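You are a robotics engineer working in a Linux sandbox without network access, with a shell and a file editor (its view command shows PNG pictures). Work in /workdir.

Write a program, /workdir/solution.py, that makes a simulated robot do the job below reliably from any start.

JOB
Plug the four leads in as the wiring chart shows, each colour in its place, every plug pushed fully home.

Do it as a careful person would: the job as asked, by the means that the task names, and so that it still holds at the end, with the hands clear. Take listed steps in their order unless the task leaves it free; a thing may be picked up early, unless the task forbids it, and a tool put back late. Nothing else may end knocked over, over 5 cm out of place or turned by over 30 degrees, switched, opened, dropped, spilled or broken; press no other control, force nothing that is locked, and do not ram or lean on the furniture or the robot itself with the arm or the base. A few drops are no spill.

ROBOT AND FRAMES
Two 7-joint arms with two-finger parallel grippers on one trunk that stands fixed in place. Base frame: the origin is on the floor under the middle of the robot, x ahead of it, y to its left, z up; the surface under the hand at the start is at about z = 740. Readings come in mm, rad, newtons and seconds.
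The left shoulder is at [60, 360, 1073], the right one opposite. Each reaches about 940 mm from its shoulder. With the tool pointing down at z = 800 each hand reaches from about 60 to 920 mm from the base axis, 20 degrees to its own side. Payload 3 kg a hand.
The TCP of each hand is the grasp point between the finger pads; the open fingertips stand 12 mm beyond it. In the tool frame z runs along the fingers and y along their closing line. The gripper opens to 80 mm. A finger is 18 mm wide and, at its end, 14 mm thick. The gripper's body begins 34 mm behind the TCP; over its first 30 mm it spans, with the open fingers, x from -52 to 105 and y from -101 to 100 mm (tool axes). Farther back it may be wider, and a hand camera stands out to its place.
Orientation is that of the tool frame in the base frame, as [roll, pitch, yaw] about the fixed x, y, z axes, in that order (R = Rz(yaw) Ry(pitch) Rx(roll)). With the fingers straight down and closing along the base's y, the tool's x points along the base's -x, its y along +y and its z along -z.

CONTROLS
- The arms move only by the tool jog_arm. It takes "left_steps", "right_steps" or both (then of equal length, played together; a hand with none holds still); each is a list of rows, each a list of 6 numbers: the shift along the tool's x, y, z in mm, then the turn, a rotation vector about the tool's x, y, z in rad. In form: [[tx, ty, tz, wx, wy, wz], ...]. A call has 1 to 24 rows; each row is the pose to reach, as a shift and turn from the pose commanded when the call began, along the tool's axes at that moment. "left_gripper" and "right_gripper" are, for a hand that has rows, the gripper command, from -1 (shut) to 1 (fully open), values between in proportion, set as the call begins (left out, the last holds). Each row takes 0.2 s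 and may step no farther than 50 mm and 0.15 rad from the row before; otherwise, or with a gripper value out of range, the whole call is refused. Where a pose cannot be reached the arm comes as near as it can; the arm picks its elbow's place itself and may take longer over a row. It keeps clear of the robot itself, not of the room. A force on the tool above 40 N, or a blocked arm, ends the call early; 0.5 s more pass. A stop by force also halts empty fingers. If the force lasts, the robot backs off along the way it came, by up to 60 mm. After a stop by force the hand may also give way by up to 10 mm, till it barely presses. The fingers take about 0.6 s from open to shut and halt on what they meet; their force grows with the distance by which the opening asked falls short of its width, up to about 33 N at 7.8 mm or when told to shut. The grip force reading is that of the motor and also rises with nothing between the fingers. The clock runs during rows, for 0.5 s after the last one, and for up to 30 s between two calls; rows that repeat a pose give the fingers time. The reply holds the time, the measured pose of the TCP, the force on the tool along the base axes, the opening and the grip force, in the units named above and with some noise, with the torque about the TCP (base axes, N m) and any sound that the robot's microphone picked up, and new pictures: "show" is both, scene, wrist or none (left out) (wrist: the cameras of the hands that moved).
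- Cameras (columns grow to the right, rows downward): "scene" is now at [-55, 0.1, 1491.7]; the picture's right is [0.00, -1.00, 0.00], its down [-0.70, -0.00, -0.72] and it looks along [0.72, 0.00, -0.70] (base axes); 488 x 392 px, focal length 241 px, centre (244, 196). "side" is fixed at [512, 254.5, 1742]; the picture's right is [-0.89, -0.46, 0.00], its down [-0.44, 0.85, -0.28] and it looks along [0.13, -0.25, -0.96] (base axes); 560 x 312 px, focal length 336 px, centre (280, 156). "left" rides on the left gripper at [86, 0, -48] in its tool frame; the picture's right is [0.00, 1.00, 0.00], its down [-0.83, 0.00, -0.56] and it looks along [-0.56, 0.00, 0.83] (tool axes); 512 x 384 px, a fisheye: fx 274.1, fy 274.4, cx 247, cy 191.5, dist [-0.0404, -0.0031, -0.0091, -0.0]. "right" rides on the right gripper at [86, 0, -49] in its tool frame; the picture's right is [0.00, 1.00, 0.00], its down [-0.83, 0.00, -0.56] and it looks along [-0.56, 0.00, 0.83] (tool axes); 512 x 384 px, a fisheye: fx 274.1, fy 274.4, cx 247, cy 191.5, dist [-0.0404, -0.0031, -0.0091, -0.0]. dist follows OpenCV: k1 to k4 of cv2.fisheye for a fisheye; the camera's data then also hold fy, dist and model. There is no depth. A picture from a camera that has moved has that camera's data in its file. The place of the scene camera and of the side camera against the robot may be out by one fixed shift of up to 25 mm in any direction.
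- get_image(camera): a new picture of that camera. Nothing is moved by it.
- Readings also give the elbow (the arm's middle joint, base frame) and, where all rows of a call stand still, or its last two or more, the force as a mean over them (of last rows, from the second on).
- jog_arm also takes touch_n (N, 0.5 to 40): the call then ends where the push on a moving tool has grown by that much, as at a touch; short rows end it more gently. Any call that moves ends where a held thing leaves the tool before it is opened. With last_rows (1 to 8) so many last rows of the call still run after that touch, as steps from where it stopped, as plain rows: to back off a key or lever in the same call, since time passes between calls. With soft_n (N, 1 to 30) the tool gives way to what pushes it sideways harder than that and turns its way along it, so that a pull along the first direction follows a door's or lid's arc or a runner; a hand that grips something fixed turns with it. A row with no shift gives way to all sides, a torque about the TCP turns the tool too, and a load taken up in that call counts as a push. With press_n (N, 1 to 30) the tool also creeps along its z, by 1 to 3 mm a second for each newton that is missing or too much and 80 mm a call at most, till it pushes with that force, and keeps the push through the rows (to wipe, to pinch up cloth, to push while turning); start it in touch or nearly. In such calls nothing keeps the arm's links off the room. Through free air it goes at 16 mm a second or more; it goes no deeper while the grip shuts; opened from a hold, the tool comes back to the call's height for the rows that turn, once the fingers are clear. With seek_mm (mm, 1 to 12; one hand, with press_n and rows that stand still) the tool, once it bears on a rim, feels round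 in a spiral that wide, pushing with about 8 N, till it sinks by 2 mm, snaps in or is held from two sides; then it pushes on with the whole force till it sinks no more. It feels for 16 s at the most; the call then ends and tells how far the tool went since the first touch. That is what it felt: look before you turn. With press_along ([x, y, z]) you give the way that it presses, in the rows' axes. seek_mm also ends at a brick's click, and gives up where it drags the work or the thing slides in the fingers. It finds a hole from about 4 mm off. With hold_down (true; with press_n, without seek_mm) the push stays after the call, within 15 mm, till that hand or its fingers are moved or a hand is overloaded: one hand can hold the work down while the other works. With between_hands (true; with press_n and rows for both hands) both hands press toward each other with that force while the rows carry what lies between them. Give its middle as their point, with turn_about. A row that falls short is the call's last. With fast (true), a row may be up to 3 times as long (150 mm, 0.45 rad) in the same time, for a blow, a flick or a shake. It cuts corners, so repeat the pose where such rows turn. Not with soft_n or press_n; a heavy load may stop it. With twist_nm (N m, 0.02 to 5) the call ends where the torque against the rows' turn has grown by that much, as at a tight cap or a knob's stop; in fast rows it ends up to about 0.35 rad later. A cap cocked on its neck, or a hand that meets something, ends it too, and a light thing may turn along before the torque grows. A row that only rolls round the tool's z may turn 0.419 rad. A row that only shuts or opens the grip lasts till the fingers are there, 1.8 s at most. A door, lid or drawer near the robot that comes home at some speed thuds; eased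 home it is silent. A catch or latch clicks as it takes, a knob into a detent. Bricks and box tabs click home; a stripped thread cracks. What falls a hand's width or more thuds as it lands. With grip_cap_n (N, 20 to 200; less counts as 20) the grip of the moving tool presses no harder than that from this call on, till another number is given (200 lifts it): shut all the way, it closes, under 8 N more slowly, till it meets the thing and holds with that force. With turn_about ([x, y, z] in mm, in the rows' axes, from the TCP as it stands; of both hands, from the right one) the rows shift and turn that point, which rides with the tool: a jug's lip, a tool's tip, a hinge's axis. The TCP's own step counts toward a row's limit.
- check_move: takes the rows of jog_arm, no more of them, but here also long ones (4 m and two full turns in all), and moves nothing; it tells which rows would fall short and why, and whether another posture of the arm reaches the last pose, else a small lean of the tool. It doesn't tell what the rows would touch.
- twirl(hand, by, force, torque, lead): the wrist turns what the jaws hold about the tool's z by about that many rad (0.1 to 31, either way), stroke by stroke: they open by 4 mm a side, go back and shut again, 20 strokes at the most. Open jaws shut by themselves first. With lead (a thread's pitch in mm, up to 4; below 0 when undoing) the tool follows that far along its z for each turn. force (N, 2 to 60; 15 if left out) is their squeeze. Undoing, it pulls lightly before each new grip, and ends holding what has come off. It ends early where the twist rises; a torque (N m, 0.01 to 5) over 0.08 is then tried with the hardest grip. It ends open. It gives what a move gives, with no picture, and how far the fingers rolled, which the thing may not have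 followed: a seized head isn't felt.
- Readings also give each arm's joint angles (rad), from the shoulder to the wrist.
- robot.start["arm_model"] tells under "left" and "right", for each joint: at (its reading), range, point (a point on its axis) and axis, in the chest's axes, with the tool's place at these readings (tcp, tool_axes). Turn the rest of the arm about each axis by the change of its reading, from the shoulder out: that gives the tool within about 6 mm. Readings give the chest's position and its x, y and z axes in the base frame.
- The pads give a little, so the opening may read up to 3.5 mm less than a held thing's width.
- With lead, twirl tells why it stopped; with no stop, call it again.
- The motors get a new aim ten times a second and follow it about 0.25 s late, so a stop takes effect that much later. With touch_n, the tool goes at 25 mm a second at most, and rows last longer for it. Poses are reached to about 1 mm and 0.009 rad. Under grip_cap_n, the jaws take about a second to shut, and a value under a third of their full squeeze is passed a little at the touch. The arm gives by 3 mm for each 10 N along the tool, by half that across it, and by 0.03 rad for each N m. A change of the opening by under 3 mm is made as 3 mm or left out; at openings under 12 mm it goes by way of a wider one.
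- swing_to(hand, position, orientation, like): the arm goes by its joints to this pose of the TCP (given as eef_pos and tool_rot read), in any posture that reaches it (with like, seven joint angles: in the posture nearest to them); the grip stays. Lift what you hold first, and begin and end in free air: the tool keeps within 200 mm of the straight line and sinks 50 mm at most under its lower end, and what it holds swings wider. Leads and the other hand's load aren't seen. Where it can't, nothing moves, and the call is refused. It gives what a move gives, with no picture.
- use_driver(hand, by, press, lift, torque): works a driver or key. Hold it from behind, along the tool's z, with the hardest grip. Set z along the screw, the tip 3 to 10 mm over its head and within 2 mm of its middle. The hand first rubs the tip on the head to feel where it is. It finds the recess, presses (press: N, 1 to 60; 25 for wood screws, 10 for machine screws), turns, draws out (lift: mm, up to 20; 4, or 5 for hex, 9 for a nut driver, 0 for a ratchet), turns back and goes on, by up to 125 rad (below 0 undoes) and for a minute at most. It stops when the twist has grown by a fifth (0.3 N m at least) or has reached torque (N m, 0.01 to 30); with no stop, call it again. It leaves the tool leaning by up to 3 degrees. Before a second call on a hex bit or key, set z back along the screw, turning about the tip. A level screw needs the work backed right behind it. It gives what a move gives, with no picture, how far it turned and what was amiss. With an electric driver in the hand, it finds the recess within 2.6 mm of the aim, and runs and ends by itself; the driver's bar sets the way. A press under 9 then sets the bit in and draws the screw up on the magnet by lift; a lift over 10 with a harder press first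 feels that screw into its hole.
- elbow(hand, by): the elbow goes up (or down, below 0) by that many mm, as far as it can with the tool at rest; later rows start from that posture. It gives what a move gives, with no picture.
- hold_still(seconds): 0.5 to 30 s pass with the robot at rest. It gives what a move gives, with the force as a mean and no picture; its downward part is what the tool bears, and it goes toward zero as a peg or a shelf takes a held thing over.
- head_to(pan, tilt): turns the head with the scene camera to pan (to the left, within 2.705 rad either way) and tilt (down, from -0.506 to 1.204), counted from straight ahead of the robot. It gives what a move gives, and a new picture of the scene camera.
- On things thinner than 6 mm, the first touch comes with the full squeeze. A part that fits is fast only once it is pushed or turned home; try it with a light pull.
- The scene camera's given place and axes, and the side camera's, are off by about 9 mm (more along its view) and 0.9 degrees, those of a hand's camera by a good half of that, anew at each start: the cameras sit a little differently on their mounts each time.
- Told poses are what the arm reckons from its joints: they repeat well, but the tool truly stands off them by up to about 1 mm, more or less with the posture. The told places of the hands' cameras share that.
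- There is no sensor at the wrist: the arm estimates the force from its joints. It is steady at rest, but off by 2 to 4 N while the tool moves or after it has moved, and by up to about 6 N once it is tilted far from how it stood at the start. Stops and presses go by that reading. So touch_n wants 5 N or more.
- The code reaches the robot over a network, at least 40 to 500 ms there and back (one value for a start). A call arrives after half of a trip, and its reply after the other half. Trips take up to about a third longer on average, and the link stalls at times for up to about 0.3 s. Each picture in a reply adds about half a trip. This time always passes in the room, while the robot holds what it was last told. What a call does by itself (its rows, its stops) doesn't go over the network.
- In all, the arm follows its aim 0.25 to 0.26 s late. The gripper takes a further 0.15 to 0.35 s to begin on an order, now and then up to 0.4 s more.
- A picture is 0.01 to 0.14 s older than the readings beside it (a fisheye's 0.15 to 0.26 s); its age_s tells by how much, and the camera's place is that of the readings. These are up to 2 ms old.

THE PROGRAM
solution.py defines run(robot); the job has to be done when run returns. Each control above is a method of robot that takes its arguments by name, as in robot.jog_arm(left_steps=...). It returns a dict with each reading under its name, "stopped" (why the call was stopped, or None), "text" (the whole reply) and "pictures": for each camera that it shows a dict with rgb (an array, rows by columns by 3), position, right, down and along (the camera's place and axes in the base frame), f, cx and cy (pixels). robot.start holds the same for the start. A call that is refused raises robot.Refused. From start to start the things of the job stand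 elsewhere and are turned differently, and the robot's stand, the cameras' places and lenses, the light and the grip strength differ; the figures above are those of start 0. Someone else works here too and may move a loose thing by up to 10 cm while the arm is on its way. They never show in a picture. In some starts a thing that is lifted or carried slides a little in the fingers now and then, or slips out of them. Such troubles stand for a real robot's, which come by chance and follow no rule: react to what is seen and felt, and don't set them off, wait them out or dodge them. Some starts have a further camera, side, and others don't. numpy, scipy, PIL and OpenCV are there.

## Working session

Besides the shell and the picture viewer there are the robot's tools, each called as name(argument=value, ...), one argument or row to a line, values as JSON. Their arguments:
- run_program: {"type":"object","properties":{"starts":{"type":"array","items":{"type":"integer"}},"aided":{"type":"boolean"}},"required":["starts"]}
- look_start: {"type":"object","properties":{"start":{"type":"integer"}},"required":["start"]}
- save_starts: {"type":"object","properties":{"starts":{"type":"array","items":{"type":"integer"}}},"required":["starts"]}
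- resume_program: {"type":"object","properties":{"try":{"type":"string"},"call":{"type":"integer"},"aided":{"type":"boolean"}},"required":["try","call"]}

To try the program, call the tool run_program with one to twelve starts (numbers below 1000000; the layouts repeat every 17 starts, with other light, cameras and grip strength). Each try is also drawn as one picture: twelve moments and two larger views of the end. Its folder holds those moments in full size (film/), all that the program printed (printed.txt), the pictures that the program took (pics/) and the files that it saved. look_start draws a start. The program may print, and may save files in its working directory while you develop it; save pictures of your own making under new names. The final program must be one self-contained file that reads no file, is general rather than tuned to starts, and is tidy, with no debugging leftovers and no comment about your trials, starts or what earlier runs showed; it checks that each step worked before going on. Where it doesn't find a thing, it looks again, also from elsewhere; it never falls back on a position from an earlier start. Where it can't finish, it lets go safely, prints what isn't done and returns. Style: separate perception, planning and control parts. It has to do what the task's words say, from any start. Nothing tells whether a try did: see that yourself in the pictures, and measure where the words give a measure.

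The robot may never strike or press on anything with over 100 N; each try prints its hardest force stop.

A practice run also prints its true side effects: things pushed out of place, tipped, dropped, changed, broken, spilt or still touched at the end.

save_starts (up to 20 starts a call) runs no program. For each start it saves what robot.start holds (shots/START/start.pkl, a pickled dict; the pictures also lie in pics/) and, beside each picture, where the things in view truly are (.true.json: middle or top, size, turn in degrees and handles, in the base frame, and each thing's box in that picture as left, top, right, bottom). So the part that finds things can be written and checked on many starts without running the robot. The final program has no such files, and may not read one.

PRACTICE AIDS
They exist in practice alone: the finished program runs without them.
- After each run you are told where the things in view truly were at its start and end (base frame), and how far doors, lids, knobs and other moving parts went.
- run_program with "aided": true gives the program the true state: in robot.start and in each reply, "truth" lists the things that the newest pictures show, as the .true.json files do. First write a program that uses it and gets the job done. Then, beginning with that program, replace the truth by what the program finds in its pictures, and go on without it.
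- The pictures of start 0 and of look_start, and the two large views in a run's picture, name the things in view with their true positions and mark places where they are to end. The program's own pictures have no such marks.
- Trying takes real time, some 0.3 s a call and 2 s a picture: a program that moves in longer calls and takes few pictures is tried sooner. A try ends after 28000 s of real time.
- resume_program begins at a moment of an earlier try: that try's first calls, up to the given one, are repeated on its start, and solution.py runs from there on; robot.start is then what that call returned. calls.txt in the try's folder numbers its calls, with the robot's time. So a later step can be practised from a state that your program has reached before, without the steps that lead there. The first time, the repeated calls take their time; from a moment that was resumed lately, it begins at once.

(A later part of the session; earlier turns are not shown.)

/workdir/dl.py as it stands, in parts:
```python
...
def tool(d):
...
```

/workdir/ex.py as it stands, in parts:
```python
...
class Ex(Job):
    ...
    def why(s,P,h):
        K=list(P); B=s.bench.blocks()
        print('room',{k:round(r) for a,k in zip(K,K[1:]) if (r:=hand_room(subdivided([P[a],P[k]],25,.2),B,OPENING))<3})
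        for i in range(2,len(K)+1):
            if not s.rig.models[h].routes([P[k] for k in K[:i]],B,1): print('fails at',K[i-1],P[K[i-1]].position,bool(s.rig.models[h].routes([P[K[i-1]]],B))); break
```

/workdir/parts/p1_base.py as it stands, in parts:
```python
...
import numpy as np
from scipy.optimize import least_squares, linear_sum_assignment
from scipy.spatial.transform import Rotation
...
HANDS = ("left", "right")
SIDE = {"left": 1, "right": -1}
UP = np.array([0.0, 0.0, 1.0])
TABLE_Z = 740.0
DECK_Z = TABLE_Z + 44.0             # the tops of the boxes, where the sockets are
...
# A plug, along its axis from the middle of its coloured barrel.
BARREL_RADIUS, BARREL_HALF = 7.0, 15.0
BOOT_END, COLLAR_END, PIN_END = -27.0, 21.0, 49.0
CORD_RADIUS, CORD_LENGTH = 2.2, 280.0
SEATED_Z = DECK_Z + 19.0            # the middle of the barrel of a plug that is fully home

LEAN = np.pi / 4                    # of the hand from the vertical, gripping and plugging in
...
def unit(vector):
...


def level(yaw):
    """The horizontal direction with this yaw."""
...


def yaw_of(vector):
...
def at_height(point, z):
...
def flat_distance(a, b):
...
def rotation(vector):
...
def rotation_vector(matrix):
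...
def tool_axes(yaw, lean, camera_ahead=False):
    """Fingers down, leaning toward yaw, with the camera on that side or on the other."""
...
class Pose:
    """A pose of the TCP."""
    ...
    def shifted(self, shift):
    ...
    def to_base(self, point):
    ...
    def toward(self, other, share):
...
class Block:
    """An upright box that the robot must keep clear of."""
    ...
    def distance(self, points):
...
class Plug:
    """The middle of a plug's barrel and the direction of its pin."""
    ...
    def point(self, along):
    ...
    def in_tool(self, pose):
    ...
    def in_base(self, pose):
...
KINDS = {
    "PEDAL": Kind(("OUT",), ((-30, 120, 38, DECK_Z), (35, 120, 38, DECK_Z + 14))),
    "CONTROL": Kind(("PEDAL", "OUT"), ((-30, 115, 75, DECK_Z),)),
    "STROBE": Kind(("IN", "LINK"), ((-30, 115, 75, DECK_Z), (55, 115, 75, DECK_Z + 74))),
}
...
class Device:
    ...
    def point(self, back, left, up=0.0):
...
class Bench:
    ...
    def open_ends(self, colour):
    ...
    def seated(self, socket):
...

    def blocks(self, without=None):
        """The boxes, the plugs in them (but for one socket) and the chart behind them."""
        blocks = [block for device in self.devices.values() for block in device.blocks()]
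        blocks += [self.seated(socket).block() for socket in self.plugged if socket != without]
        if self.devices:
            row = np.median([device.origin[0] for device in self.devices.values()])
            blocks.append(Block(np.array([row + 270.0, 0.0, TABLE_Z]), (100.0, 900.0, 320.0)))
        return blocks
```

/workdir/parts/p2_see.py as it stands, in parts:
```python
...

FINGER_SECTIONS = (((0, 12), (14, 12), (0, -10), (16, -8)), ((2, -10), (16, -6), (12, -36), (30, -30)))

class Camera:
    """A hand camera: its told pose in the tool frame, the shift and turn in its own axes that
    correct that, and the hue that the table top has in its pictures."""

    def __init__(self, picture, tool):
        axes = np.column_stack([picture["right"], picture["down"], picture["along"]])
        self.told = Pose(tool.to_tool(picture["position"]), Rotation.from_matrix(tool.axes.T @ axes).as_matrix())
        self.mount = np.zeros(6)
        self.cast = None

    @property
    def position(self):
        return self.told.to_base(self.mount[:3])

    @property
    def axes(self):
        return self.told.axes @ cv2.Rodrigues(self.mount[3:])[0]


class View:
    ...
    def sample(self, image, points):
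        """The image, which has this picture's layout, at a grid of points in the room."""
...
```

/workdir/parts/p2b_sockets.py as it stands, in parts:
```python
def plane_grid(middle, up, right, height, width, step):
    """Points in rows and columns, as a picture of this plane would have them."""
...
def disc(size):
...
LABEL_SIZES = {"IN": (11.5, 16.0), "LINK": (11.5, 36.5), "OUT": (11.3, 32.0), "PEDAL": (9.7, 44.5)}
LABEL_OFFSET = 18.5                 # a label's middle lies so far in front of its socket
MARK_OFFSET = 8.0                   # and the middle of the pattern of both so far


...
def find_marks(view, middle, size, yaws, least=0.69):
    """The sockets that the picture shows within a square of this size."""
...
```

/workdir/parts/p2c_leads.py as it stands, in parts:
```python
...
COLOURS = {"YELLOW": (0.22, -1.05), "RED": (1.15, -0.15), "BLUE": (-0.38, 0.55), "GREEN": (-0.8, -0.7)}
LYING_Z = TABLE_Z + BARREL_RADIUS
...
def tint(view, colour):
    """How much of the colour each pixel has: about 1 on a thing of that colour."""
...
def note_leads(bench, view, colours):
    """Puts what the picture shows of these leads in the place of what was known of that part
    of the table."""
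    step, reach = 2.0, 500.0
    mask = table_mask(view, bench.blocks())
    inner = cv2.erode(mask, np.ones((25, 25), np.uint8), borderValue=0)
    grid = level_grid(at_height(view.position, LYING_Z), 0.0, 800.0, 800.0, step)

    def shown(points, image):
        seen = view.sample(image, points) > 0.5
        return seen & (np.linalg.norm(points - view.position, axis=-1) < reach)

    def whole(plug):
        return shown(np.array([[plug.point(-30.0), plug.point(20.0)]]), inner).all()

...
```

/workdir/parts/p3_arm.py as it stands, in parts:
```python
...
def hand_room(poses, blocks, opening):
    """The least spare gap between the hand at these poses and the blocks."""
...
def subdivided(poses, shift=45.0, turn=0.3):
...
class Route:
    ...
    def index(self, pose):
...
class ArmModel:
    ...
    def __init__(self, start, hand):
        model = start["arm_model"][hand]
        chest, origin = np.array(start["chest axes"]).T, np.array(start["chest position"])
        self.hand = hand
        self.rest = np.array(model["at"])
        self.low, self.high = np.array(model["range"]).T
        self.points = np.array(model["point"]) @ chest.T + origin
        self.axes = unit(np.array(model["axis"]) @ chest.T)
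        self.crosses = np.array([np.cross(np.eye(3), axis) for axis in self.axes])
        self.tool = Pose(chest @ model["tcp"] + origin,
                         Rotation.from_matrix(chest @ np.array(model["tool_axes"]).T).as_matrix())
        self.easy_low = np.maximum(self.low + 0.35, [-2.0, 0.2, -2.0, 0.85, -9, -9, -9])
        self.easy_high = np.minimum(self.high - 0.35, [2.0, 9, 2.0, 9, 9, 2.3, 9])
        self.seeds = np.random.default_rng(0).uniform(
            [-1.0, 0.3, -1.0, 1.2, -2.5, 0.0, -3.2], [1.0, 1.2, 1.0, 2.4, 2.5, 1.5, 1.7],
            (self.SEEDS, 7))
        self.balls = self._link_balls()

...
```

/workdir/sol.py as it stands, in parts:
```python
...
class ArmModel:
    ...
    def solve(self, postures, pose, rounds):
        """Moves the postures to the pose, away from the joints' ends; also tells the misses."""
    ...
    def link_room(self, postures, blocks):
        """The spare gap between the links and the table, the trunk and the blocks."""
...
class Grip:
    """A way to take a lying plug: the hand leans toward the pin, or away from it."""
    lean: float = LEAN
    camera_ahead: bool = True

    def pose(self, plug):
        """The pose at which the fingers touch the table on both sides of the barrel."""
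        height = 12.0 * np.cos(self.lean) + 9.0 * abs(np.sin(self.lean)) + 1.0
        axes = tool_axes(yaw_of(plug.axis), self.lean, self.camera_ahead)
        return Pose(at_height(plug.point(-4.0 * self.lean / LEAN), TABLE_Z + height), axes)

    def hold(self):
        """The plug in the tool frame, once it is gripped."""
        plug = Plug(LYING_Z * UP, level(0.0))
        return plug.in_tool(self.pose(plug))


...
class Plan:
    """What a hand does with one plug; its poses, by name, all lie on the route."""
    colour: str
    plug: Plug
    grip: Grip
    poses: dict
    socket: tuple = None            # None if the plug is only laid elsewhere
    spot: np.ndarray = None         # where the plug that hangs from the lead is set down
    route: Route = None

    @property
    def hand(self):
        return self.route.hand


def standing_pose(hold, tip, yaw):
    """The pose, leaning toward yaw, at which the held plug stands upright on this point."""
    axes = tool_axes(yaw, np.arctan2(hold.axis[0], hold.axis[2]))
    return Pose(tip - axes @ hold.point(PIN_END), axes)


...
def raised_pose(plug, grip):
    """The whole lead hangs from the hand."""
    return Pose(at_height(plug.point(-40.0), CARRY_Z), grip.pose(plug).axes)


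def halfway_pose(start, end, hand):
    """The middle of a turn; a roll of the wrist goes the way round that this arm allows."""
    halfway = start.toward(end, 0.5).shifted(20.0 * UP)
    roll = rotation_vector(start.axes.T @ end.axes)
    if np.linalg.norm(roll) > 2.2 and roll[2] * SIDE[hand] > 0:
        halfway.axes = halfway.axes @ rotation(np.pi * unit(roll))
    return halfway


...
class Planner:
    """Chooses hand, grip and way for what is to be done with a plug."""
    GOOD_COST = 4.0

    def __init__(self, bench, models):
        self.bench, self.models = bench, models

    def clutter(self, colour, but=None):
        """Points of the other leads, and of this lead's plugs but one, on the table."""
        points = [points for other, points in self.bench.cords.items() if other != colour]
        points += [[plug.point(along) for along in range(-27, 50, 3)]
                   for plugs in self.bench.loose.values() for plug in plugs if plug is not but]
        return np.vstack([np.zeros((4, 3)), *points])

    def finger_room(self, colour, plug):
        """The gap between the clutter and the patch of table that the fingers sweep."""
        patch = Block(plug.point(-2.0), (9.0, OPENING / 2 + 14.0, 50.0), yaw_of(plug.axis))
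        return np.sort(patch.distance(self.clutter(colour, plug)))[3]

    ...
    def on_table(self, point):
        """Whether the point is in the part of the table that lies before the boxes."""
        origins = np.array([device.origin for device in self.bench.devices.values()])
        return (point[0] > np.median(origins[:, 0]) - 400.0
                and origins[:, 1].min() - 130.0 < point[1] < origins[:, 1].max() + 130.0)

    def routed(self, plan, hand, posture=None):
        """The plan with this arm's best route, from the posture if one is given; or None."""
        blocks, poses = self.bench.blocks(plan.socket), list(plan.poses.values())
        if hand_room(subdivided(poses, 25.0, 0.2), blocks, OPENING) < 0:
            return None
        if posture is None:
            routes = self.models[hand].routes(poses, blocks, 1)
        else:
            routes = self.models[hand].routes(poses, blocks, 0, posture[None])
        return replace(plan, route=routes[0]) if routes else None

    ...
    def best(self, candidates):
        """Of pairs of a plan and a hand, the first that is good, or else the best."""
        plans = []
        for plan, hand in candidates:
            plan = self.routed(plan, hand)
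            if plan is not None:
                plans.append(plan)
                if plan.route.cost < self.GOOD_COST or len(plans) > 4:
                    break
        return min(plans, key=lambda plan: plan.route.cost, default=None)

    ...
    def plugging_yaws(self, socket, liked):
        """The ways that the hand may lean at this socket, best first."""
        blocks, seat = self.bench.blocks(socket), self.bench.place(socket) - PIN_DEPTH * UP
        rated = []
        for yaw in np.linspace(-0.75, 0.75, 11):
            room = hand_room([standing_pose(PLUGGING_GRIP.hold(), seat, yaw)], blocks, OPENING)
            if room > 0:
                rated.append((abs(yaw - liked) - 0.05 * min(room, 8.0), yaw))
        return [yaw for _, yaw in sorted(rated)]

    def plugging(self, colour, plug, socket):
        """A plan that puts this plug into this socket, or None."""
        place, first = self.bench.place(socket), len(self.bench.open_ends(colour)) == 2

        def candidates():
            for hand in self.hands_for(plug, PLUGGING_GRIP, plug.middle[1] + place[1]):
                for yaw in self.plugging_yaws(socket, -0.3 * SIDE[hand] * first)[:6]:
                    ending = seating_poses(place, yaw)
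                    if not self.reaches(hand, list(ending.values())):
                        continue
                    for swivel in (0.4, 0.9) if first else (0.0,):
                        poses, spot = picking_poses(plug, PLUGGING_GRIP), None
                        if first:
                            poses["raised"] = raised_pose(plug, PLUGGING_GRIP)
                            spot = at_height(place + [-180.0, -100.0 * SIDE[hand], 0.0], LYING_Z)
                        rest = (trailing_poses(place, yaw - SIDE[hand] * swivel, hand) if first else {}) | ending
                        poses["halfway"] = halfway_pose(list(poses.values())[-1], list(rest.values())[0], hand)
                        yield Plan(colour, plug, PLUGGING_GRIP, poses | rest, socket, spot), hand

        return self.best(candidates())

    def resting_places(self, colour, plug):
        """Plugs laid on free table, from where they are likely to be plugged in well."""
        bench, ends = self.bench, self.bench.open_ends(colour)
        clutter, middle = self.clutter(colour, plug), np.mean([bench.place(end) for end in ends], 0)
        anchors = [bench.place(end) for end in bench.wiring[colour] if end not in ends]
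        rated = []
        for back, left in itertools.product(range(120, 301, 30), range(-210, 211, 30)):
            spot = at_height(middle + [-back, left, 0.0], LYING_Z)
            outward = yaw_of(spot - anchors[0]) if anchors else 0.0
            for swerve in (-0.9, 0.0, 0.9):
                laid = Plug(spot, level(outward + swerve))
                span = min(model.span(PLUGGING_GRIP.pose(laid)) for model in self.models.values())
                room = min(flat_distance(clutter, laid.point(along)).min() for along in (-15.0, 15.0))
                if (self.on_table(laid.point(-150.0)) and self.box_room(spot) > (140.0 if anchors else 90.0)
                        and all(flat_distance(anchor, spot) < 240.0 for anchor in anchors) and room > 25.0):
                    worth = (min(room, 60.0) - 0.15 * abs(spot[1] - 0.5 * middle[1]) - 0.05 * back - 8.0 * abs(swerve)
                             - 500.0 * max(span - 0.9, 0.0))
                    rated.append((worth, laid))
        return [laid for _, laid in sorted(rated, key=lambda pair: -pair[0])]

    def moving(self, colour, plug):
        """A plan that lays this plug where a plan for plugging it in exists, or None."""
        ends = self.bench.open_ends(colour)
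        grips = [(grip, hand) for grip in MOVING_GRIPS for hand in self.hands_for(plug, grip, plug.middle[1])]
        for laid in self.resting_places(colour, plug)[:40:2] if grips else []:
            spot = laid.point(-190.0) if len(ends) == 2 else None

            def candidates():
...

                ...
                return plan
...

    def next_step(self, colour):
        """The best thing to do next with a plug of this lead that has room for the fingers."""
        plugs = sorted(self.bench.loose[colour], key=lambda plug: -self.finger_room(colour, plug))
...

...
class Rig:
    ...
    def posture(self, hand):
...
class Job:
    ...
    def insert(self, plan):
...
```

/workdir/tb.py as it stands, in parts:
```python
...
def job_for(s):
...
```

```bash
cd /workdir
cat > parts/p2d_hold.py <<'E'


# ---- The plug in the hand

def peak(values, places, near, within):
    """The place of the greatest value near this place, finer than the places' spacing."""
    fine = np.arange(near - within, near + within, 0.02)
    return fine[np.argmax(CubicSpline(places, values)(fine))]


def barrel_end(views, colour, grids, along, near):
    """Where the barrel's colour ends toward the pin, and the grids' column of its middle; or
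    None if no barrel is there. The grids run along the plug in steps of FINE_STEP."""
    image = np.mean([view.sample(view.rgb.astype(np.float32), grid) for view, grid in zip(views, grids)], 0)
    hue = (image[..., ::2] - image[..., 1:2]) @ np.array(COLOURS[colour], np.float32)
    hue = cv2.morphologyEx(hue, cv2.MORPH_CLOSE, np.ones((1, 21), np.uint8))
    body = cv2.blur(hue, (round(13.0 / FINE_STEP) | 1, round(9.0 / FINE_STEP) | 1))
    column = body[np.abs(along - near + 8.0) < 8.0].mean(0).argmax()
    rim = peak(-gaussian_filter1d(hue[:, max(column - 18, 0):column + 19].mean(1), 0.4 / FINE_STEP, order=1), along, near, 11.0)
    behind = (along > rim - 12.0) & (along < rim - 2.0)
    shade = np.mean([view.sample(tint(view, colour), grid[behind]) for view, grid in zip(views, grids)], 0)
    if shade[:, max(column - 22, 0):column + 23].mean() < 0.2:
        return None
    return rim, body[np.abs(along - rim + 6.0) < 1.0].mean(0).argmax()


def pin_ends(views, colour, expected):
    """Where the two ends of collar and pin seem to lie along the plug that is expected in the
    tool frame, from pictures with different things behind it; or None."""
    grid = plane_grid(expected.point(30.0), -expected.axis, np.array([0.0, 1.0, 0.0]), 84.0, 32.0, FINE_STEP)
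    along, grids = (grid[:, 0] - expected.middle) @ expected.axis, [view.tool.to_base(grid) for view in views]
    found = barrel_end(views, colour, grids, along, BARREL_HALF)
    if found is None:
        return None
    rim, column = found
    off = np.abs(np.arange(grid.shape[1]) - column) * FINE_STEP
    ending = 0.0
    for view, grid in zip(views, grids):
        logs = np.log(view.sample(view.rgb.astype(np.float32), grid) + 12.0)
        change = np.linalg.norm(gaussian_filter1d(logs, 0.45 / FINE_STEP, axis=0, order=1), axis=2)
        ending += np.sqrt(change[:, off < 1.5].mean(1)) - 0.7 * np.sqrt(change[:, np.abs(off - 5.5) < 1.0].mean(1))
    return np.array([rim, peak(ending, along, rim + 34.5, 7.0)])


def seeming_ends(plug, expected, eye):
    """What pin_ends gives for this plug, seen from this eye."""
    def facing(axis):
        return np.array([axis[2], 0.0, -axis[0]])
    rays = np.array([plug.point(along) + radius * facing(plug.axis) - eye
                     for along, radius in ((BARREL_HALF, BARREL_RADIUS), (PIN_END, PIN_RADIUS))])
    reach = (expected.middle - eye) @ facing(expected.axis) / (rays @ facing(expected.axis))
    return (eye + rays * reach[:, None] - expected.middle) @ expected.axis


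def gauge_camera(view, colour, hold):
    """Learns from a plug that is gripped, and still lies flat, how long its pin looks."""
    seen = pin_ends([view], colour, hold)
    if seen is not None:
        excess = np.diff(seen - seeming_ends(hold, hold, view.camera.position))[0]
        if abs(excess) < 2.5:
            view.camera.pin_excess.append(excess)


def held_plug(views, colour, expected):
    """The plug in the tool frame, or None. It may have slid and turned between the fingers;
    the length that its pin seems to have tells how far that has come toward the camera."""
    seen, camera = pin_ends(views, colour, expected), views[0].camera
    if seen is None:
        return None
    seen[1] -= np.median(camera.pin_excess or [0.0])

    def moved(slide, turn):
        axis = rotation([0.0, turn, 0.0]) @ expected.axis
        return Plug(expected.point(GRIP_PLACE) + (slide - GRIP_PLACE) * axis, axis)

    def misfit(unknowns):
        error = seeming_ends(moved(*unknowns), expected, camera.position) - seen
        return [error[0], error[1] - error[0], unknowns[1] * 1.5]

    return moved(*least_squares(misfit, np.zeros(2)).x)
E
python3 - <<'E'
p='parts/p1_base.py'; s=open(p).read()
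s=s.replace("from scipy.optimize import least_squares, linear_sum_assignment","from scipy.interpolate import CubicSpline\nfrom scipy.ndimage import gaussian_filter1d\nfrom scipy.optimize import least_squares, linear_sum_assignment")
s=s.replace("BARREL_RADIUS, BARREL_HALF = 7.0, 15.0\nBOOT_END, COLLAR_END, PIN_END = -27.0, 21.0, 49.0\nCORD_RADIUS, CORD_LENGTH = 2.2, 280.0\n","BARREL_RADIUS, BARREL_HALF, PIN_RADIUS = 7.0, 15.0, 3.0\nBOOT_END, GRIP_PLACE, PIN_END = -27.0, -4.0, 49.0\n")
open(p,'w').write(s)
p='parts/p2_see.py'; s=open(p).read()
s=s.replace("        self.cast = None\n","        self.cast = None\n        self.pin_excess = []\n")
s=s.replace("correct that, and the hue that the table top has in its pictures.","correct that, the hue that the table top has in its pictures, and by how much a held plug's\n    pin has looked longer than it should.")
s=s.replace("FINGER_SECTIONS =","FINE_STEP = 0.25                    # mm to a pixel, where a part of a picture is looked at closely\nFINGER_SECTIONS =")
open(p,'w').write(s)
p='parts/p2b_sockets.py'; s=open(p).read()
s+='''

def note_devices(bench, view, middle, trust):
    """Brings the boxes around this point up to date with the picture. Gives the empty sockets
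    that it shows. A box that has stayed is only drawn toward its sighting, by the share trust."""
    sightings = {}
    for mark in find_marks(view, middle, 380.0, BOX_YAWS):
        alike = [(name, mark.label) for name, device in bench.devices.items() if mark.label in KINDS[device.kind].labels]
        socket = min(alike, key=lambda socket: flat_distance(bench.place(socket), mark.place))
        if socket not in bench.plugged and flat_distance(bench.place(socket), mark.place) < 125.0:
            sightings.setdefault(socket, mark)
    for name, device in bench.devices.items():
        marks = [sightings[name, label] for label in KINDS[device.kind].labels if (name, label) in sightings]
        shifts = [mark.place - device.socket(mark.label) for mark in marks]
        if marks and min(np.linalg.norm(shifts, axis=1)) > 8.0:
            if len(marks) == 2:
                device.yaw = yaw_of(marks[0].place - marks[1].place) - np.pi / 2
            elif abs(marks[0].yaw - device.yaw) > 0.15:
                device.yaw = marks[0].yaw
            device.origin = device.origin + marks[0].place - device.socket(marks[0].label)
        elif marks:
            device.origin = device.origin + trust * min(shifts, key=np.linalg.norm)
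    return sightings
'''
s=s.replace("MARK_OFFSET = 8.0 ","BOX_YAWS = np.radians(np.arange(-42, 43, 7))\nMARK_OFFSET = 8.0 ")
s=s.replace("""LABEL_OFFSET = 18.5                 # a label's middle lies so far in front of its socket
BOX_YAWS = np.radians(np.arange(-42, 43, 7))
""","""BOX_YAWS = np.radians(np.arange(-42, 43, 7))
LABEL_OFFSET = 18.5                 # a label's middle lies so far in front of its socket
""")
open(p,'w').write(s)
p='parts/p2c_leads.py'; s=open(p).read()
s=s.replace("inner = cv2.erode(mask, np.ones((25, 25), np.uint8), borderValue=0)","inner = cv2.erode(view.clear, disc(17), borderValue=0) * mask")
s=s.replace("[[plug.point(-30.0), plug.point(20.0)]]","[[plug.point(-20.0), plug.point(17.0)]]")
open(p,'w').write(s)
p='parts/p3_arm.py'; s=open(p).read()
s=s.replace("self.easy_high = np.minimum(self.high - 0.35, [2.0, 9, 2.0, 9, 9, 2.3, 9])","self.high[3] = min(self.high[3], 2.85)         # folded further, the arm meets itself\n        self.easy_high = np.minimum(self.high - 0.35, [2.0, 9, 2.0, 9, 9, 2.3, 9])")
open(p,'w').write(s)
E
cat > parts/p4_plan.py <<'E'


# ---- Picking a plug up and bringing it to its socket, or to a better place

OPENING = 30.0                      # of the fingers, to take a plug and to let it go
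CARRY_Z = TABLE_Z + 365.0           # of the TCP when a whole lead hangs from the hand
PIN_DEPTH = PIN_END - (SEATED_Z - DECK_Z)
CORD_SPAN = 235.0                   # how far apart the boots of one lead may be taken
SIGHTING_LEAN = 0.3


@dataclass(frozen=True)
class Grip:
    """A way to take a lying plug: the hand leans toward the pin, or away from it."""
    lean: float = LEAN
    camera_ahead: bool = True

    def pose(self, plug):
        """The pose at which the fingers touch the table on both sides of the barrel."""
        height = 12.0 * np.cos(self.lean) + 9.0 * abs(np.sin(self.lean))
        axes = tool_axes(yaw_of(plug.axis), self.lean, self.camera_ahead)
        return Pose(at_height(plug.point(GRIP_PLACE * self.lean / LEAN), TABLE_Z + height), axes)

    def hold(self):
        """The plug in the tool frame, once it is gripped."""
        plug = Plug(LYING_Z * UP, level(0.0))
        return plug.in_tool(self.pose(plug))


PLUGGING_GRIP = Grip()
MOVING_GRIPS = (Grip(-0.3), Grip(0.3), Grip(-0.3, False), Grip(0.3, False), PLUGGING_GRIP, Grip(-LEAN, False))


@dataclass
class Plan:
    """What a hand does with one plug; its poses, by name, all lie on the route."""
    colour: str
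    plug: Plug
    grip: Grip
    poses: dict
    socket: tuple = None            # None if the plug is only laid elsewhere
    route: Route = None

    @property
    def hand(self):
        return self.route.hand


def standing_pose(hold, tip, yaw):
    """The pose, leaning toward yaw, at which the held plug stands upright on this point."""
    axes = tool_axes(yaw, np.arctan2(hold.axis[0], hold.axis[2]))
    return Pose(tip - axes @ hold.point(PIN_END), axes)


def picking_poses(plug, grip, lift):
    pose = grip.pose(plug)
    return {"look": pose.shifted(75.0 * UP - 25.0 * pose.axes[:, 2]), "above": pose.shifted(40.0 * UP),
            "grip": pose, "lifted": pose.shifted(lift * UP)}


def raised_pose(plug, grip):
    """The whole lead hangs from the hand."""
    return Pose(at_height(plug.point(-40.0), CARRY_Z), grip.pose(plug).axes)


def halfway_pose(start, end, hand):
    """The middle of a turn; a roll of the wrist goes the way round that this arm allows."""
    halfway = start.toward(end, 0.5).shifted(20.0 * UP)
    roll = rotation_vector(start.axes.T @ end.axes)
    if np.linalg.norm(roll) > 2.2 and roll[2] * SIDE[hand] > 0:
        halfway.axes = halfway.axes @ rotation(np.pi * unit(roll))
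    return halfway


def seating_poses(place, yaw, hold):
    seat = standing_pose(hold, place - PIN_DEPTH * UP, yaw)
    hover = seat.shifted((PIN_DEPTH + 18.0) * UP)
    return {"ready": hover.shifted(7.0 * UP - 60.0 * level(yaw)), "hover": hover, "seat": seat}


def sighting_pose(place, yaw, side):
    """The camera sees the socket beside the held plug."""
    position = place - 115.0 * level(yaw) + 38.0 * side * level(yaw + np.pi / 2) + 125.0 * UP
    return Pose(position, tool_axes(yaw, SIGHTING_LEAN))


def landing_poses(touchdown, yaw):
    """The lead's hanging plug is set down on this point, to be drawn after the hand."""
    over = Pose(at_height(touchdown - 65.0 * level(yaw), CARRY_Z - 45.0), tool_axes(yaw, SIGHTING_LEAN))
    return {"carried": over, "landed": over.shifted(-55.0 * UP)}


def laying_poses(laid, grip, lift):
    return {"over": grip.pose(laid).shifted(lift * UP), "rest": grip.pose(laid)}


class Planner:
    """Chooses hand, grip and way for what is to be done with a plug."""
    GOOD_COST = 4.0

    def __init__(self, bench, models):
        self.bench, self.models = bench, models

    def clutter(self, colour, but=None):
        """Points of the other leads, and of this lead's plugs but one, on the table."""
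        points = [points for other, points in self.bench.cords.items() if other != colour]
        points += [[plug.point(along) for along in range(-27, 50, 3)]
                   for plugs in self.bench.loose.values() for plug in plugs if plug is not but]
        return np.vstack([np.zeros((4, 3)), *points])

    def finger_room(self, colour, plug):
        """The gap between the clutter and the patch of table that the fingers sweep."""
        patch = Block(plug.point(-2.0), (9.0, OPENING / 2 + 14.0, 50.0), yaw_of(plug.axis))
        return np.sort(patch.distance(self.clutter(colour, plug)))[3]

    def box_room(self, points):
        return np.min([block.distance(points) for device in self.bench.devices.values()
                       for block in device.blocks()])

    def on_table(self, point):
        """Whether the point is in the part of the table that lies before the boxes."""
        origins = np.array([device.origin for device in self.bench.devices.values()])
        return (point[0] > np.median(origins[:, 0]) - 400.0
                and origins[:, 1].min() - 130.0 < point[1] < origins[:, 1].max() + 130.0)

    def within_cord(self, colour, plug):
        """Whether the plug can be here without pulling at the lead's end that is plugged in."""
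        return all(np.linalg.norm(anchor.point(BOOT_END) - plug.point(BOOT_END)) < CORD_SPAN
                   for anchor in self.bench.anchors(colour))

    def routed(self, plan, hand, posture=None):
        """The plan with this arm's best route, from the posture if one is given; or None."""
        blocks, poses = self.bench.blocks(plan.socket), list(plan.poses.values())
        if hand_room(subdivided(poses, 25.0, 0.2), blocks, OPENING) < 0:
            return None
        if posture is None:
            routes = self.models[hand].routes(poses, blocks, 1)
        else:
            routes = self.models[hand].routes(poses, blocks, 0, posture[None])
        return replace(plan, route=routes[0]) if routes else None

    def reaches(self, hand, poses):
        blocks = self.bench.blocks()
        return hand_room(poses, blocks, OPENING) > 0 and bool(self.models[hand].routes(poses, blocks))

    def best(self, candidates):
        """Of pairs of a plan and a hand, the first that is good, or else the best."""
        plans = []
        for plan, hand in candidates:
            plan = self.routed(plan, hand)
            if plan is not None:
                plans.append(plan)
                if plan.route.cost < self.GOOD_COST or len(plans) > 4:
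                    break
        return min(plans, key=lambda plan: plan.route.cost, default=None)

    def hands_for(self, plug, grip, side):
        poses = list(picking_poses(plug, grip, 50.0).values())
        return [hand for hand in (HANDS if side > 0 else HANDS[::-1]) if self.reaches(hand, poses)]

    def plugging_yaws(self, socket, liked, hold):
        """The ways that the hand may lean at this socket, best first."""
        blocks, seat = self.bench.blocks(socket), self.bench.place(socket) - PIN_DEPTH * UP
        rated = []
        for yaw in np.linspace(-0.9, 0.9, 13):
            room = hand_room([standing_pose(hold, seat, yaw)], blocks, OPENING)
            if room > 0:
                rated.append((abs(yaw - liked) - 0.05 * min(room, 8.0), yaw))
        return [yaw for _, yaw in sorted(rated)]

    def open_side(self, socket):
        """The side of the socket (1 is its left) on which more of its box lies."""
        device = self.bench.devices[socket[0]]
        return 1.0 if KINDS[device.kind].labels.index(socket[1]) else -1.0

    def touchdowns(self, colour, socket, hand):
        """Points before the socket on which the hanging plug may be set down, best first."""
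        place, rated = self.bench.place(socket), []
        clutter = np.vstack([np.zeros((1, 3)), *[points for other, points in self.bench.cords.items() if other != colour]])
        for back, left in itertools.product((190.0, 240.0), (-110.0, -60.0, 60.0, 110.0)):
            spot = at_height(place + [-back, left, 0.0], TABLE_Z)
            track = np.linspace(spot, at_height(place + [-80.0, 0.4 * left, 0.0], TABLE_Z), 6)
            room = np.mean([min(flat_distance(clutter, point).min(), 50.0) for point in track])
            rated.append((room - 0.08 * SIDE[hand] * left - 0.02 * back, spot))
        return [spot for _, spot in sorted(rated, key=lambda pair: -pair[0])]

    def plugging(self, colour, plug, socket):
        """A plan that puts this plug into this socket, or None."""
        place, first = self.bench.place(socket), not self.bench.anchors(colour)
        hold = PLUGGING_GRIP.hold()

        def candidates():
            for hand in self.hands_for(plug, PLUGGING_GRIP, plug.middle[1] + place[1]):
                for yaw in self.plugging_yaws(socket, -0.15 * SIDE[hand], hold)[:5]:
                    ending = {"sight": sighting_pose(place, yaw, self.open_side(socket))} | seating_poses(place, yaw, hold)
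                    if not self.reaches(hand, list(ending.values())):
                        continue
                    poses = picking_poses(plug, PLUGGING_GRIP, 100.0)
                    if first:
                        poses["raised"] = raised_pose(plug, PLUGGING_GRIP)
                    for spot in self.touchdowns(colour, socket, hand)[:3] if first else [None]:
                        rest = landing_poses(spot, yaw - 0.3 * SIDE[hand]) | ending if first else ending
                        turn = {"halfway": halfway_pose(list(poses.values())[-1], list(rest.values())[0], hand)}
                        yield Plan(colour, plug, PLUGGING_GRIP, poses | turn | rest, socket), hand

        return self.best(candidates())

    def resting_places(self, colour, plug):
        """Plugs laid on free table, from where they are likely to be plugged in well."""
        bench, anchors = self.bench, self.bench.anchors(colour)
        clutter = self.clutter(colour, plug)
        middle = np.mean([bench.place(end) for end in bench.open_ends(colour)], 0)
        rated = []
        for back, left in itertools.product(range(120, 301, 20), range(-210, 211, 30)):
            spot = at_height(middle + [-back, left, 0.0], LYING_Z)
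            outward = yaw_of(spot - anchors[0].middle) if anchors else 0.0
            for swerve in (-0.8, -0.4, 0.0, 0.4, 0.8):
                laid = Plug(spot, level(outward + swerve))
                box_room = self.box_room(spot)
                if not (self.on_table(laid.point(-150.0)) and self.within_cord(colour, laid)
                        and box_room > (140.0 if anchors else 90.0)):
                    continue
                span = min(model.span(PLUGGING_GRIP.pose(laid)) for model in self.models.values())
                room = min(flat_distance(clutter, laid.point(along)).min() for along in (-60.0, -15.0, 15.0, 40.0))
                worth = (min(room, 50.0) - 0.1 * abs(spot[1] - 0.7 * middle[1]) - 20.0 * abs(swerve)
                         + (0.5 if anchors else -0.05) * box_room - 500.0 * max(span - 0.9, 0.0))
                if room > 12.0:
                    rated.append((worth, laid))
        return [laid for _, laid in sorted(rated, key=lambda pair: -pair[0])]

    def moving(self, colour, plug):
        """A plan that lays this plug where a plan for plugging it in exists, or None."""
        ends, anchored = self.bench.open_ends(colour), bool(self.bench.anchors(colour))
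        grips = [(grip, hand) for grip in MOVING_GRIPS for hand in self.hands_for(plug, grip, plug.middle[1])]
        for laid in self.resting_places(colour, plug)[:45:3] if grips else []:

            def candidates():
                for grip, hand in grips[:5]:
                    poses = picking_poses(plug, grip, 30.0)
                    if not anchored:
                        over = Pose(at_height(laid.point(-120.0), CARRY_Z), grip.pose(laid).axes)
                        poses |= {"raised": raised_pose(plug, grip), "carried": over, "landed": over.shifted(-60.0 * UP)}
                    yield Plan(colour, plug, grip, poses | laying_poses(laid, grip, 30.0)), hand

            plan = self.best(candidates())
            if plan is not None and any(self.plugging(colour, laid, end) for end in ends):
                return plan
        return None

    def next_step(self, colour, least_room):
        """The best thing to do next with a plug of this lead that has room for the fingers."""
        plugs = sorted(self.bench.loose.get(colour, []), key=lambda plug: -self.finger_room(colour, plug))
        plugs = [plug for plug in plugs if self.finger_room(colour, plug) > least_room]
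        plans = []
        for socket, plug in itertools.product(self.bench.open_ends(colour), plugs):
            plans.append(self.plugging(colour, plug, socket))
            if plans[-1] is not None and plans[-1].route.cost < self.GOOD_COST:
                break
        plans = [plan for plan in plans if plan is not None and plan.route.cost < 3 * self.GOOD_COST]
        if plans:
            return min(plans, key=lambda plan: plan.route.cost)
        return next(filter(None, (self.moving(colour, plug) for plug in plugs)), None)
E
python3 - <<'E'
p='/workdir/parts/p1_base.py'; s=open(p).read()
s=s.replace('''    def blocks(self, without=None):''','''    def anchors(self, colour):
        """The plugs of this lead that are in their sockets."""
        return [self.seated(socket) for socket in self.wiring[colour] if socket in self.plugged]

    def blocks(self, without=None):''')
open(p,'w').write(s)
E
python3 build.py
cat > t_plan.py <<'E'
from tb import *
for s in map(int,sys.argv[1:]):
    j=job_for(s); b=j.bench; P=Planner(b,j.rig.models); print(s)
    for c in ('GREEN','BLUE','YELLOW','RED'):
        for k in range(5):
            if not b.open_ends(c): break
            t=time.time(); p=P.next_step(c,2)
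            if p is None: print('   NONE',c,[round(P.finger_room(c,q)) for q in b.loose[c]],'t %.1f'%(time.time()-t)); break
            last=list(p.poses.values())[-1]
            print('  ',c,p.socket or p.grip,p.hand,'cost %.1f'%p.route.cost,'yaw %.2f'%yaw_of(last.axes[:,2]),last.position[:2].round(),'t %.1f'%(time.time()-t))
            b.cords[c]=np.zeros((0,3))
            if p.socket:
                b.plugged.add(p.socket); pl=b.place(p.socket)
                if 'landed' in p.poses:
                    d=unit(at_height(p.poses['landed'].position-pl,0)); b.loose[c]=[Plug(at_height(pl+100*d,747),d)]
                else: b.loose[c]=[]
            else: b.loose[c]=[p.grip.hold().in_base(p.poses['rest'])]
E
(python3 t_plan.py 0 2 > /tmp/a.txt & python3 t_plan.py 9 16 > /tmp/b.txt; wait; cat /tmp/a.txt /tmp/b.txt)
```

```text
0
   GREEN ('STROBE 2', 'LINK') right cost 0.7 yaw 0.15 [ 812. -256.] t 0.2
   GREEN Grip(lean=-0.3, camera_ahead=True) right cost 0.1 yaw -0.62 [ 583. -203.] t 0.6
   GREEN ('STROBE 3', 'IN') right cost 0.5 yaw 0.15 [ 817. -355.] t 0.2
   BLUE Grip(lean=0.3, camera_ahead=True) left cost 0.5 yaw 0.00 [661. -86.] t 5.0
   BLUE ('STROBE 1', 'LINK') right cost 0.7 yaw 0.15 [784. -58.] t 0.2
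   BLUE Grip(lean=-0.3, camera_ahead=True) right cost 0.1 yaw -0.28 [552. -85.] t 0.6
   BLUE ('STROBE 2', 'IN') right cost 0.5 yaw 0.15 [ 806. -176.] t 0.2
   YELLOW ('PEDAL', 'OUT') left cost 0.7 yaw -0.15 [862. 326.] t 0.2
   YELLOW Grip(lean=-0.7853981633974483, camera_ahead=False) left cost 0.2 yaw 1.16 [646. 239.] t 0.5
   YELLOW ('CONTROL', 'PEDAL') left cost 0.5 yaw -0.15 [820. 214.] t 0.2
   RED ('CONTROL', 'OUT') right cost 2.7 yaw 0.15 [809. 132.] t 0.2
   RED Grip(lean=-0.3, camera_ahead=True) left cost 0.8 yaw 1.02 [586.  80.] t 0.6
   RED ('STROBE 1', 'IN') left cost 0.3 yaw -0.15 [799.  23.] t 0.2
2
   GREEN ('STROBE 2', 'LINK') right cost 2.7 yaw 0.45 [ 752. -258.] t 1.2
   NONE GREEN [76] t 1.9
   BLUE ('STROBE 1', 'LINK') left cost 1.4 yaw -0.15 [757. -63.] t 1.9
   BLUE Grip(lean=-0.3, camera_ahead=True) right cost 0.3 yaw -0.58 [ 538. -114.] t 0.6
   BLUE ('STROBE 2', 'IN') right cost 0.9 yaw 0.15 [ 752. -176.] t 0.1
   YELLOW ('PEDAL', 'OUT') left cost 1.0 yaw -0.15 [788. 305.] t 0.2
   YELLOW Grip(lean=-0.7853981633974483, camera_ahead=False) left cost 1.3 yaw -0.34 [560. 388.] t 0.5
   YELLOW ('CONTROL', 'PEDAL') left cost 1.3 yaw -0.00 [736. 206.] t 0.2
   RED Grip(lean=0.3, camera_ahead=True) right cost 0.5 yaw 0.00 [622.  40.] t 6.6
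   RED ('CONTROL', 'OUT') left cost 0.6 yaw -0.00 [739. 127.] t 0.2
   RED Grip(lean=-0.3, camera_ahead=True) left cost 1.3 yaw 0.75 [519.  43.] t 0.6
   RED ('STROBE 1', 'IN') left cost 0.6 yaw -0.60 [773.  19.] t 0.2
9
   GREEN ('STROBE 2', 'LINK') right cost 0.7 yaw 0.15 [731. -97.] t 0.2
   GREEN Grip(lean=-0.3, camera_ahead=True) right cost 0.7 yaw -0.49 [510. -74.] t 0.6
   GREEN ('STROBE 3', 'IN') right cost 1.3 yaw -0.00 [ 723. -195.] t 0.2
   BLUE Grip(lean=0.3, camera_ahead=True) left cost 1.3 yaw 0.00 [577.  34.] t 4.3
   BLUE ('STROBE 1', 'LINK') left cost 0.6 yaw -0.30 [694.  87.] t 0.3
   NONE BLUE [44] t 2.4
   YELLOW ('PEDAL', 'OUT') left cost 2.0 yaw -0.15 [746. 465.] t 0.3
   YELLOW Grip(lean=-0.3, camera_ahead=True) left cost 0.2 yaw -0.17 [509. 506.] t 0.6
   YELLOW ('CONTROL', 'PEDAL') left cost 1.2 yaw -0.30 [703. 358.] t 0.2
   RED ('CONTROL', 'OUT') left cost 1.0 yaw 0.15 [709. 275.] t 0.2
   RED Grip(lean=-0.3, camera_ahead=True) left cost 0.3 yaw -0.84 [483. 286.] t 2.6
   RED ('STROBE 1', 'IN') right cost 0.4 yaw -0.00 [696. 164.] t 0.3
16
   GREEN ('STROBE 2', 'LINK') right cost 0.8 yaw 0.15 [ 775. -105.] t 0.2
   GREEN Grip(lean=-0.3, camera_ahead=True) left cost 0.2 yaw -1.29 [581.   4.] t 0.7
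   GREEN ('STROBE 3', 'IN') right cost 0.5 yaw 0.30 [ 814. -210.] t 0.2
   BLUE Grip(lean=0.3, camera_ahead=True) left cost 0.6 yaw 0.00 [652.  28.] t 4.7
   BLUE ('STROBE 1', 'LINK') left cost 0.6 yaw -0.15 [760.  82.] t 0.2
   BLUE Grip(lean=-0.3, camera_ahead=True) left cost 0.9 yaw 0.72 [537.   5.] t 0.6
   BLUE ('STROBE 2', 'IN') right cost 0.5 yaw 0.15 [771. -25.] t 0.2
   YELLOW ('PEDAL', 'OUT') left cost 1.3 yaw -0.30 [780. 466.] t 0.8
   YELLOW Grip(lean=-0.3, camera_ahead=True) left cost 0.2 yaw -0.59 [556. 509.] t 0.6
   YELLOW ('CONTROL', 'PEDAL') left cost 1.1 yaw -0.15 [750. 359.] t 0.2
   RED ('CONTROL', 'OUT') left cost 1.1 yaw -0.00 [750. 278.] t 0.2
   RED Grip(lean=-0.3, camera_ahead=True) left cost 0.2 yaw 0.12 [511. 249.] t 0.6
   RED ('STROBE 1', 'IN') left cost 1.0 yaw -0.15 [745. 160.] t 0.2
```

```bash
cd /workdir && cat > /tmp/c.py <<'E'
import sys; sys.path.insert(0,'/workdir')
from tb import *
H=PLUGGING_GRIP.hold()
def why(j,P,h,so):
    K=list(P); B=j.bench.blocks(so)
    print('    room',{k:round(r) for a,k in zip(K,K[1:]) if (r:=hand_room(subdivided([P[a],P[k]],25,.2),B,OPENING))<0},end=' ')
    for i in range(2,len(K)+1):
        R=j.rig.models[h].routes([P[k] for k in K[:i]],B,1)
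        if not R: print('fails at',K[i-1],P[K[i-1]].position,bool(j.rig.models[h].routes([P[K[i-1]]],B))); break
    else: print('ok',R[0].cost)
for s,c,so,h in((0,'BLUE',('STROBE 1','LINK'),'left'),(9,'BLUE',('STROBE 1','LINK'),'left'),(2,'RED',('STROBE 1','IN'),'right')):
    j=job_for(s); b=j.bench; P=j.planner; place=b.place(so); print(s,c,place,[(p.middle.round(),round(yaw_of(p.axis),2)) for p in b.loose[c]])
    plug=min(b.loose[c],key=lambda p:abs(p.middle[1]))
    for yaw in P.plugging_yaws(so,-.15*SIDE[h],H)[:4]:
        ending={"sight": sighting_pose(place, yaw, P.open_side(so))} | seating_poses(place, yaw, H)
        print('  yaw',round(yaw,2),P.reaches(h,list(ending.values())),{k:P.reaches(h,[v]) for k,v in ending.items()})
        poses=picking_poses(plug,PLUGGING_GRIP,100); poses['raised']=raised_pose(plug,PLUGGING_GRIP)
        for spot in P.touchdowns(c,so,h)[:2]:
            rest=landing_poses(spot,yaw-.3*SIDE[h])|ending
            why(j,poses|{'halfway':halfway_pose(poses['raised'],rest['carried'],h)}|rest,h,so)
j=job_for(2); b=j.bench; P=j.planner; b.plugged.add(('STROBE 2','LINK')); so=('STROBE 3','IN')
print([(d.name,d.origin.round(),round(d.yaw,2)) for d in b.devices.values()])
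for yaw in np.linspace(-.9,.9,13):
    E=seating_poses(b.place(so),yaw,H); print(round(yaw,2),[round(hand_room([E['seat']],[k],OPENING)) for k in b.blocks(so)],P.reaches('right',list(E.values())))
E
python3 /tmp/c.py
```

```text
0 BLUE [791.65 -57.16 784.  ] [(array([640., 219., 747.]), -0.58), (array([695., 327., 747.]), -0.48)]
  yaw -0.15 True {'sight': True, 'ready': True, 'hover': True, 'seat': True}
    room {} fails at carried [ 543.12 -138.88 1060.  ] True
    room {} fails at carried [ 493.12 -138.88 1060.  ] True
  yaw -0.0 True {'sight': True, 'ready': True, 'hover': True, 'seat': True}
    room {} fails at carried [ 539.55 -147.95 1060.  ] True
    room {} fails at carried [ 489.55 -147.95 1060.  ] True
  yaw -0.3 True {'sight': True, 'ready': True, 'hover': True, 'seat': True}
    room {} fails at carried [ 548.   -130.45 1060.  ] True
    room {} fails at carried [ 498.   -130.45 1060.  ] True
  yaw -0.45 True {'sight': True, 'ready': True, 'hover': True, 'seat': True}
    room {} fails at carried [ 554.09 -122.85 1060.  ] True
    room {} fails at carried [ 504.09 -122.85 1060.  ] True
9 BLUE [701.13  84.51 784.  ] [(array([649., 509., 747.]), -0.73), (array([592., 404., 747.]), -0.62)]
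  yaw -0.15 False {'sight': True, 'ready': True, 'hover': True, 'seat': True}
    room {} fails at sight [593.1  139.27 909.  ] True
    room {} fails at sight [593.1  139.27 909.  ] True
  yaw -0.0 False {'sight': True, 'ready': True, 'hover': True, 'seat': True}
    room {} fails at sight [586.13 122.51 909.  ] True
    room {} fails at sight [586.13 122.51 909.  ] True
  yaw -0.3 True {'sight': True, 'ready': True, 'hover': True, 'seat': True}
    room {} fails at sight [602.5 154.8 909. ] True
    room {} fails at sight [602.5 154.8 909. ] True
  yaw -0.45 False {'sight': True, 'ready': True, 'hover': True, 'seat': True}
    room {} fails at sight [614.11 168.75 909.  ] True
    room {} fails at ready [640.04 114.02 862.  ] True
2 RED [779.91  14.37 784.  ] [(array([ 610., -341.,  747.]), 0.19), (array([ 630., -459.,  747.]), 0.28)]
  yaw 0.15 True {'sight': True, 'ready': True, 'hover': True, 'seat': True}
    room {} fails at carried [ 531.38   96.1  1060.  ] True
    room {} fails at carried [ 481.38   96.1  1060.  ] True
  yaw 0.3 True {'sight': True, 'ready': True, 'hover': True, 'seat': True}
    room {} fails at carried [ 536.27   87.67 1060.  ] True
    room {} fails at carried [ 486.27   87.67 1060.  ] True
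  yaw -0.0 True {'sight': True, 'ready': True, 'hover': True, 'seat': True}
    room {} fails at carried [ 527.82  105.17 1060.  ] True
    room {} fails at carried [ 477.82  105.17 1060.  ] True
  yaw -0.15 True {'sight': True, 'ready': True, 'hover': True, 'seat': True}
    room {} fails at carried [ 525.64  114.66 1060.  ] True
    room {} fails at carried [ 475.64  114.66 1060.  ] True
[('CONTROL', array([746., 167., 784.]), np.float64(0.03)), ('PEDAL', array([796., 304., 784.]), np.float64(0.03)), ('STROBE 1', array([772., -25., 784.]), np.float64(-0.19)), ('STROBE 2', array([ 760., -215.,  784.]), np.float64(0.0)), ('STROBE 3', array([ 780., -386.,  784.]), np.float64(-0.56))]
-0.9 [308, 477, 477, 117, 94, -12, -31, 7, 38, -3, 69] False
-0.75 [307, 476, 477, 120, 98, -12, -31, 7, 42, 8, 81] False
-0.6 [308, 478, 481, 125, 106, -2, -21, 7, 46, 3, 95] False
-0.45 [313, 483, 490, 130, 119, 8, -17, 7, 44, -4, 109] False
-0.3 [321, 493, 502, 136, 131, 22, -4, 7, 40, -6, 124] False
-0.15 [332, 505, 513, 142, 137, 29, 12, 7, 27, -6, 129] False
-0.0 [341, 513, 519, 151, 142, 29, 27, 7, 13, -10, 133] False
0.15 [348, 520, 524, 160, 149, 29, 34, 7, -1, -4, 129] False
0.3 [354, 526, 532, 168, 159, 29, 35, 7, -14, 4, 124] False
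0.45 [362, 534, 542, 178, 171, 30, 38, 5, -17, 13, 109] False
0.6 [371, 545, 554, 189, 185, 36, 41, -9, -29, 24, 95] False
0.75 [382, 557, 567, 202, 200, 41, 45, -12, -34, 38, 81] False
0.9 [395, 570, 581, 215, 215, 43, 49, -12, -32, 52, 69] False
```

```bash
cd /workdir && cat > /tmp/c.py <<'E'
import sys; sys.path.insert(0,'/workdir')
from tb import *
H=PLUGGING_GRIP.hold()
j=job_for(9); b=j.bench; P=j.planner; so=('STROBE 1','LINK'); place=b.place(so); M=j.rig.models['left']; print(M.low,M.high)
yaw=-.15
E={"sight": sighting_pose(place, yaw, P.open_side(so))} | seating_poses(place, yaw, H)
for k,p in E.items():
    R=M.routes([p],b.blocks()); print(k,len(R),[(r.postures[0],round(r.cost,1)) for r in R[:3]])
q=M.routes([E['sight']],b.blocks())[0].postures
for p in subdivided(list(E.values()))[1:]:
    q,m=M.solve(q,p,5); print(q[0],m,M.link_room(q,b.blocks()),hand_room([p],b.blocks(),30))
E
python3 /tmp/c.py
```

```text
[-2.86 -1.73 -2.86  0.1  -2.86 -0.58 -3.65] [2.86 1.73 2.86 2.85 2.86 3.12 2.08]
sight 27 [(array([-0.61,  0.45,  0.97,  2.25, -0.96,  0.5 ,  0.94]), np.float64(0.0)), (array([-0.39,  0.34,  0.74,  2.28, -0.75,  0.4 ,  0.81]), np.float64(0.0)), (array([ 0.11,  0.25,  0.26,  2.31, -0.41,  0.31,  0.57]), np.float64(0.0))]
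ready 24 [(array([-0.59,  0.84,  1.04,  2.12, -2.21,  0.69,  1.85]), np.float64(0.3)), (array([-0.55,  0.8 ,  1.  ,  2.12, -2.2 ,  0.65,  1.88]), np.float64(0.5)), (array([ 0.85,  0.58, -0.48,  1.9 , -2.52,  0.04, -3.37]), np.float64(0.7))]
hover 44 [(array([ 0.8 ,  0.76, -0.5 ,  1.62, -2.54, -0.09, -3.31]), np.float64(0.0)), (array([-0.43,  0.88,  0.89,  1.9 , -2.13,  0.59,  1.77]), np.float64(0.0)), (array([ 0.8 ,  0.76, -0.5 ,  1.63, -2.51, -0.09, -3.35]), np.float64(0.0))]
seat 43 [(array([ 0.73,  0.83, -0.4 ,  1.61, -2.56, -0.01, -3.31]), np.float64(0.0)), (array([ 0.72,  0.83, -0.39,  1.61, -2.54, -0.  , -3.34]), np.float64(0.0)), (array([ 0.72,  0.82, -0.39,  1.61, -2.53, -0.  , -3.35]), np.float64(0.1))]
[-0.29  0.47  0.63  2.17 -1.52  0.3   1.49] [0.] [135.73] 102.54930343611309
[-0.24  0.59  0.66  2.07 -2.17  0.45  2.  ] [0.08] [150.7] 69.77876784101471
[-0.25  0.68  0.67  1.98 -2.13  0.45  1.98] [0.] [139.99] 58.68989597085056
[-0.24  0.76  0.66  1.87 -2.08  0.45  1.89] [0.] [122.62] 43.715966484558535
[-0.24  0.82  0.67  1.85 -2.15  0.48  1.92] [0.] [101.2] 31.150757595082496
[-0.25  0.88  0.68  1.83 -2.21  0.51  1.94] [0.] [80.54] 7.150757595082496
```

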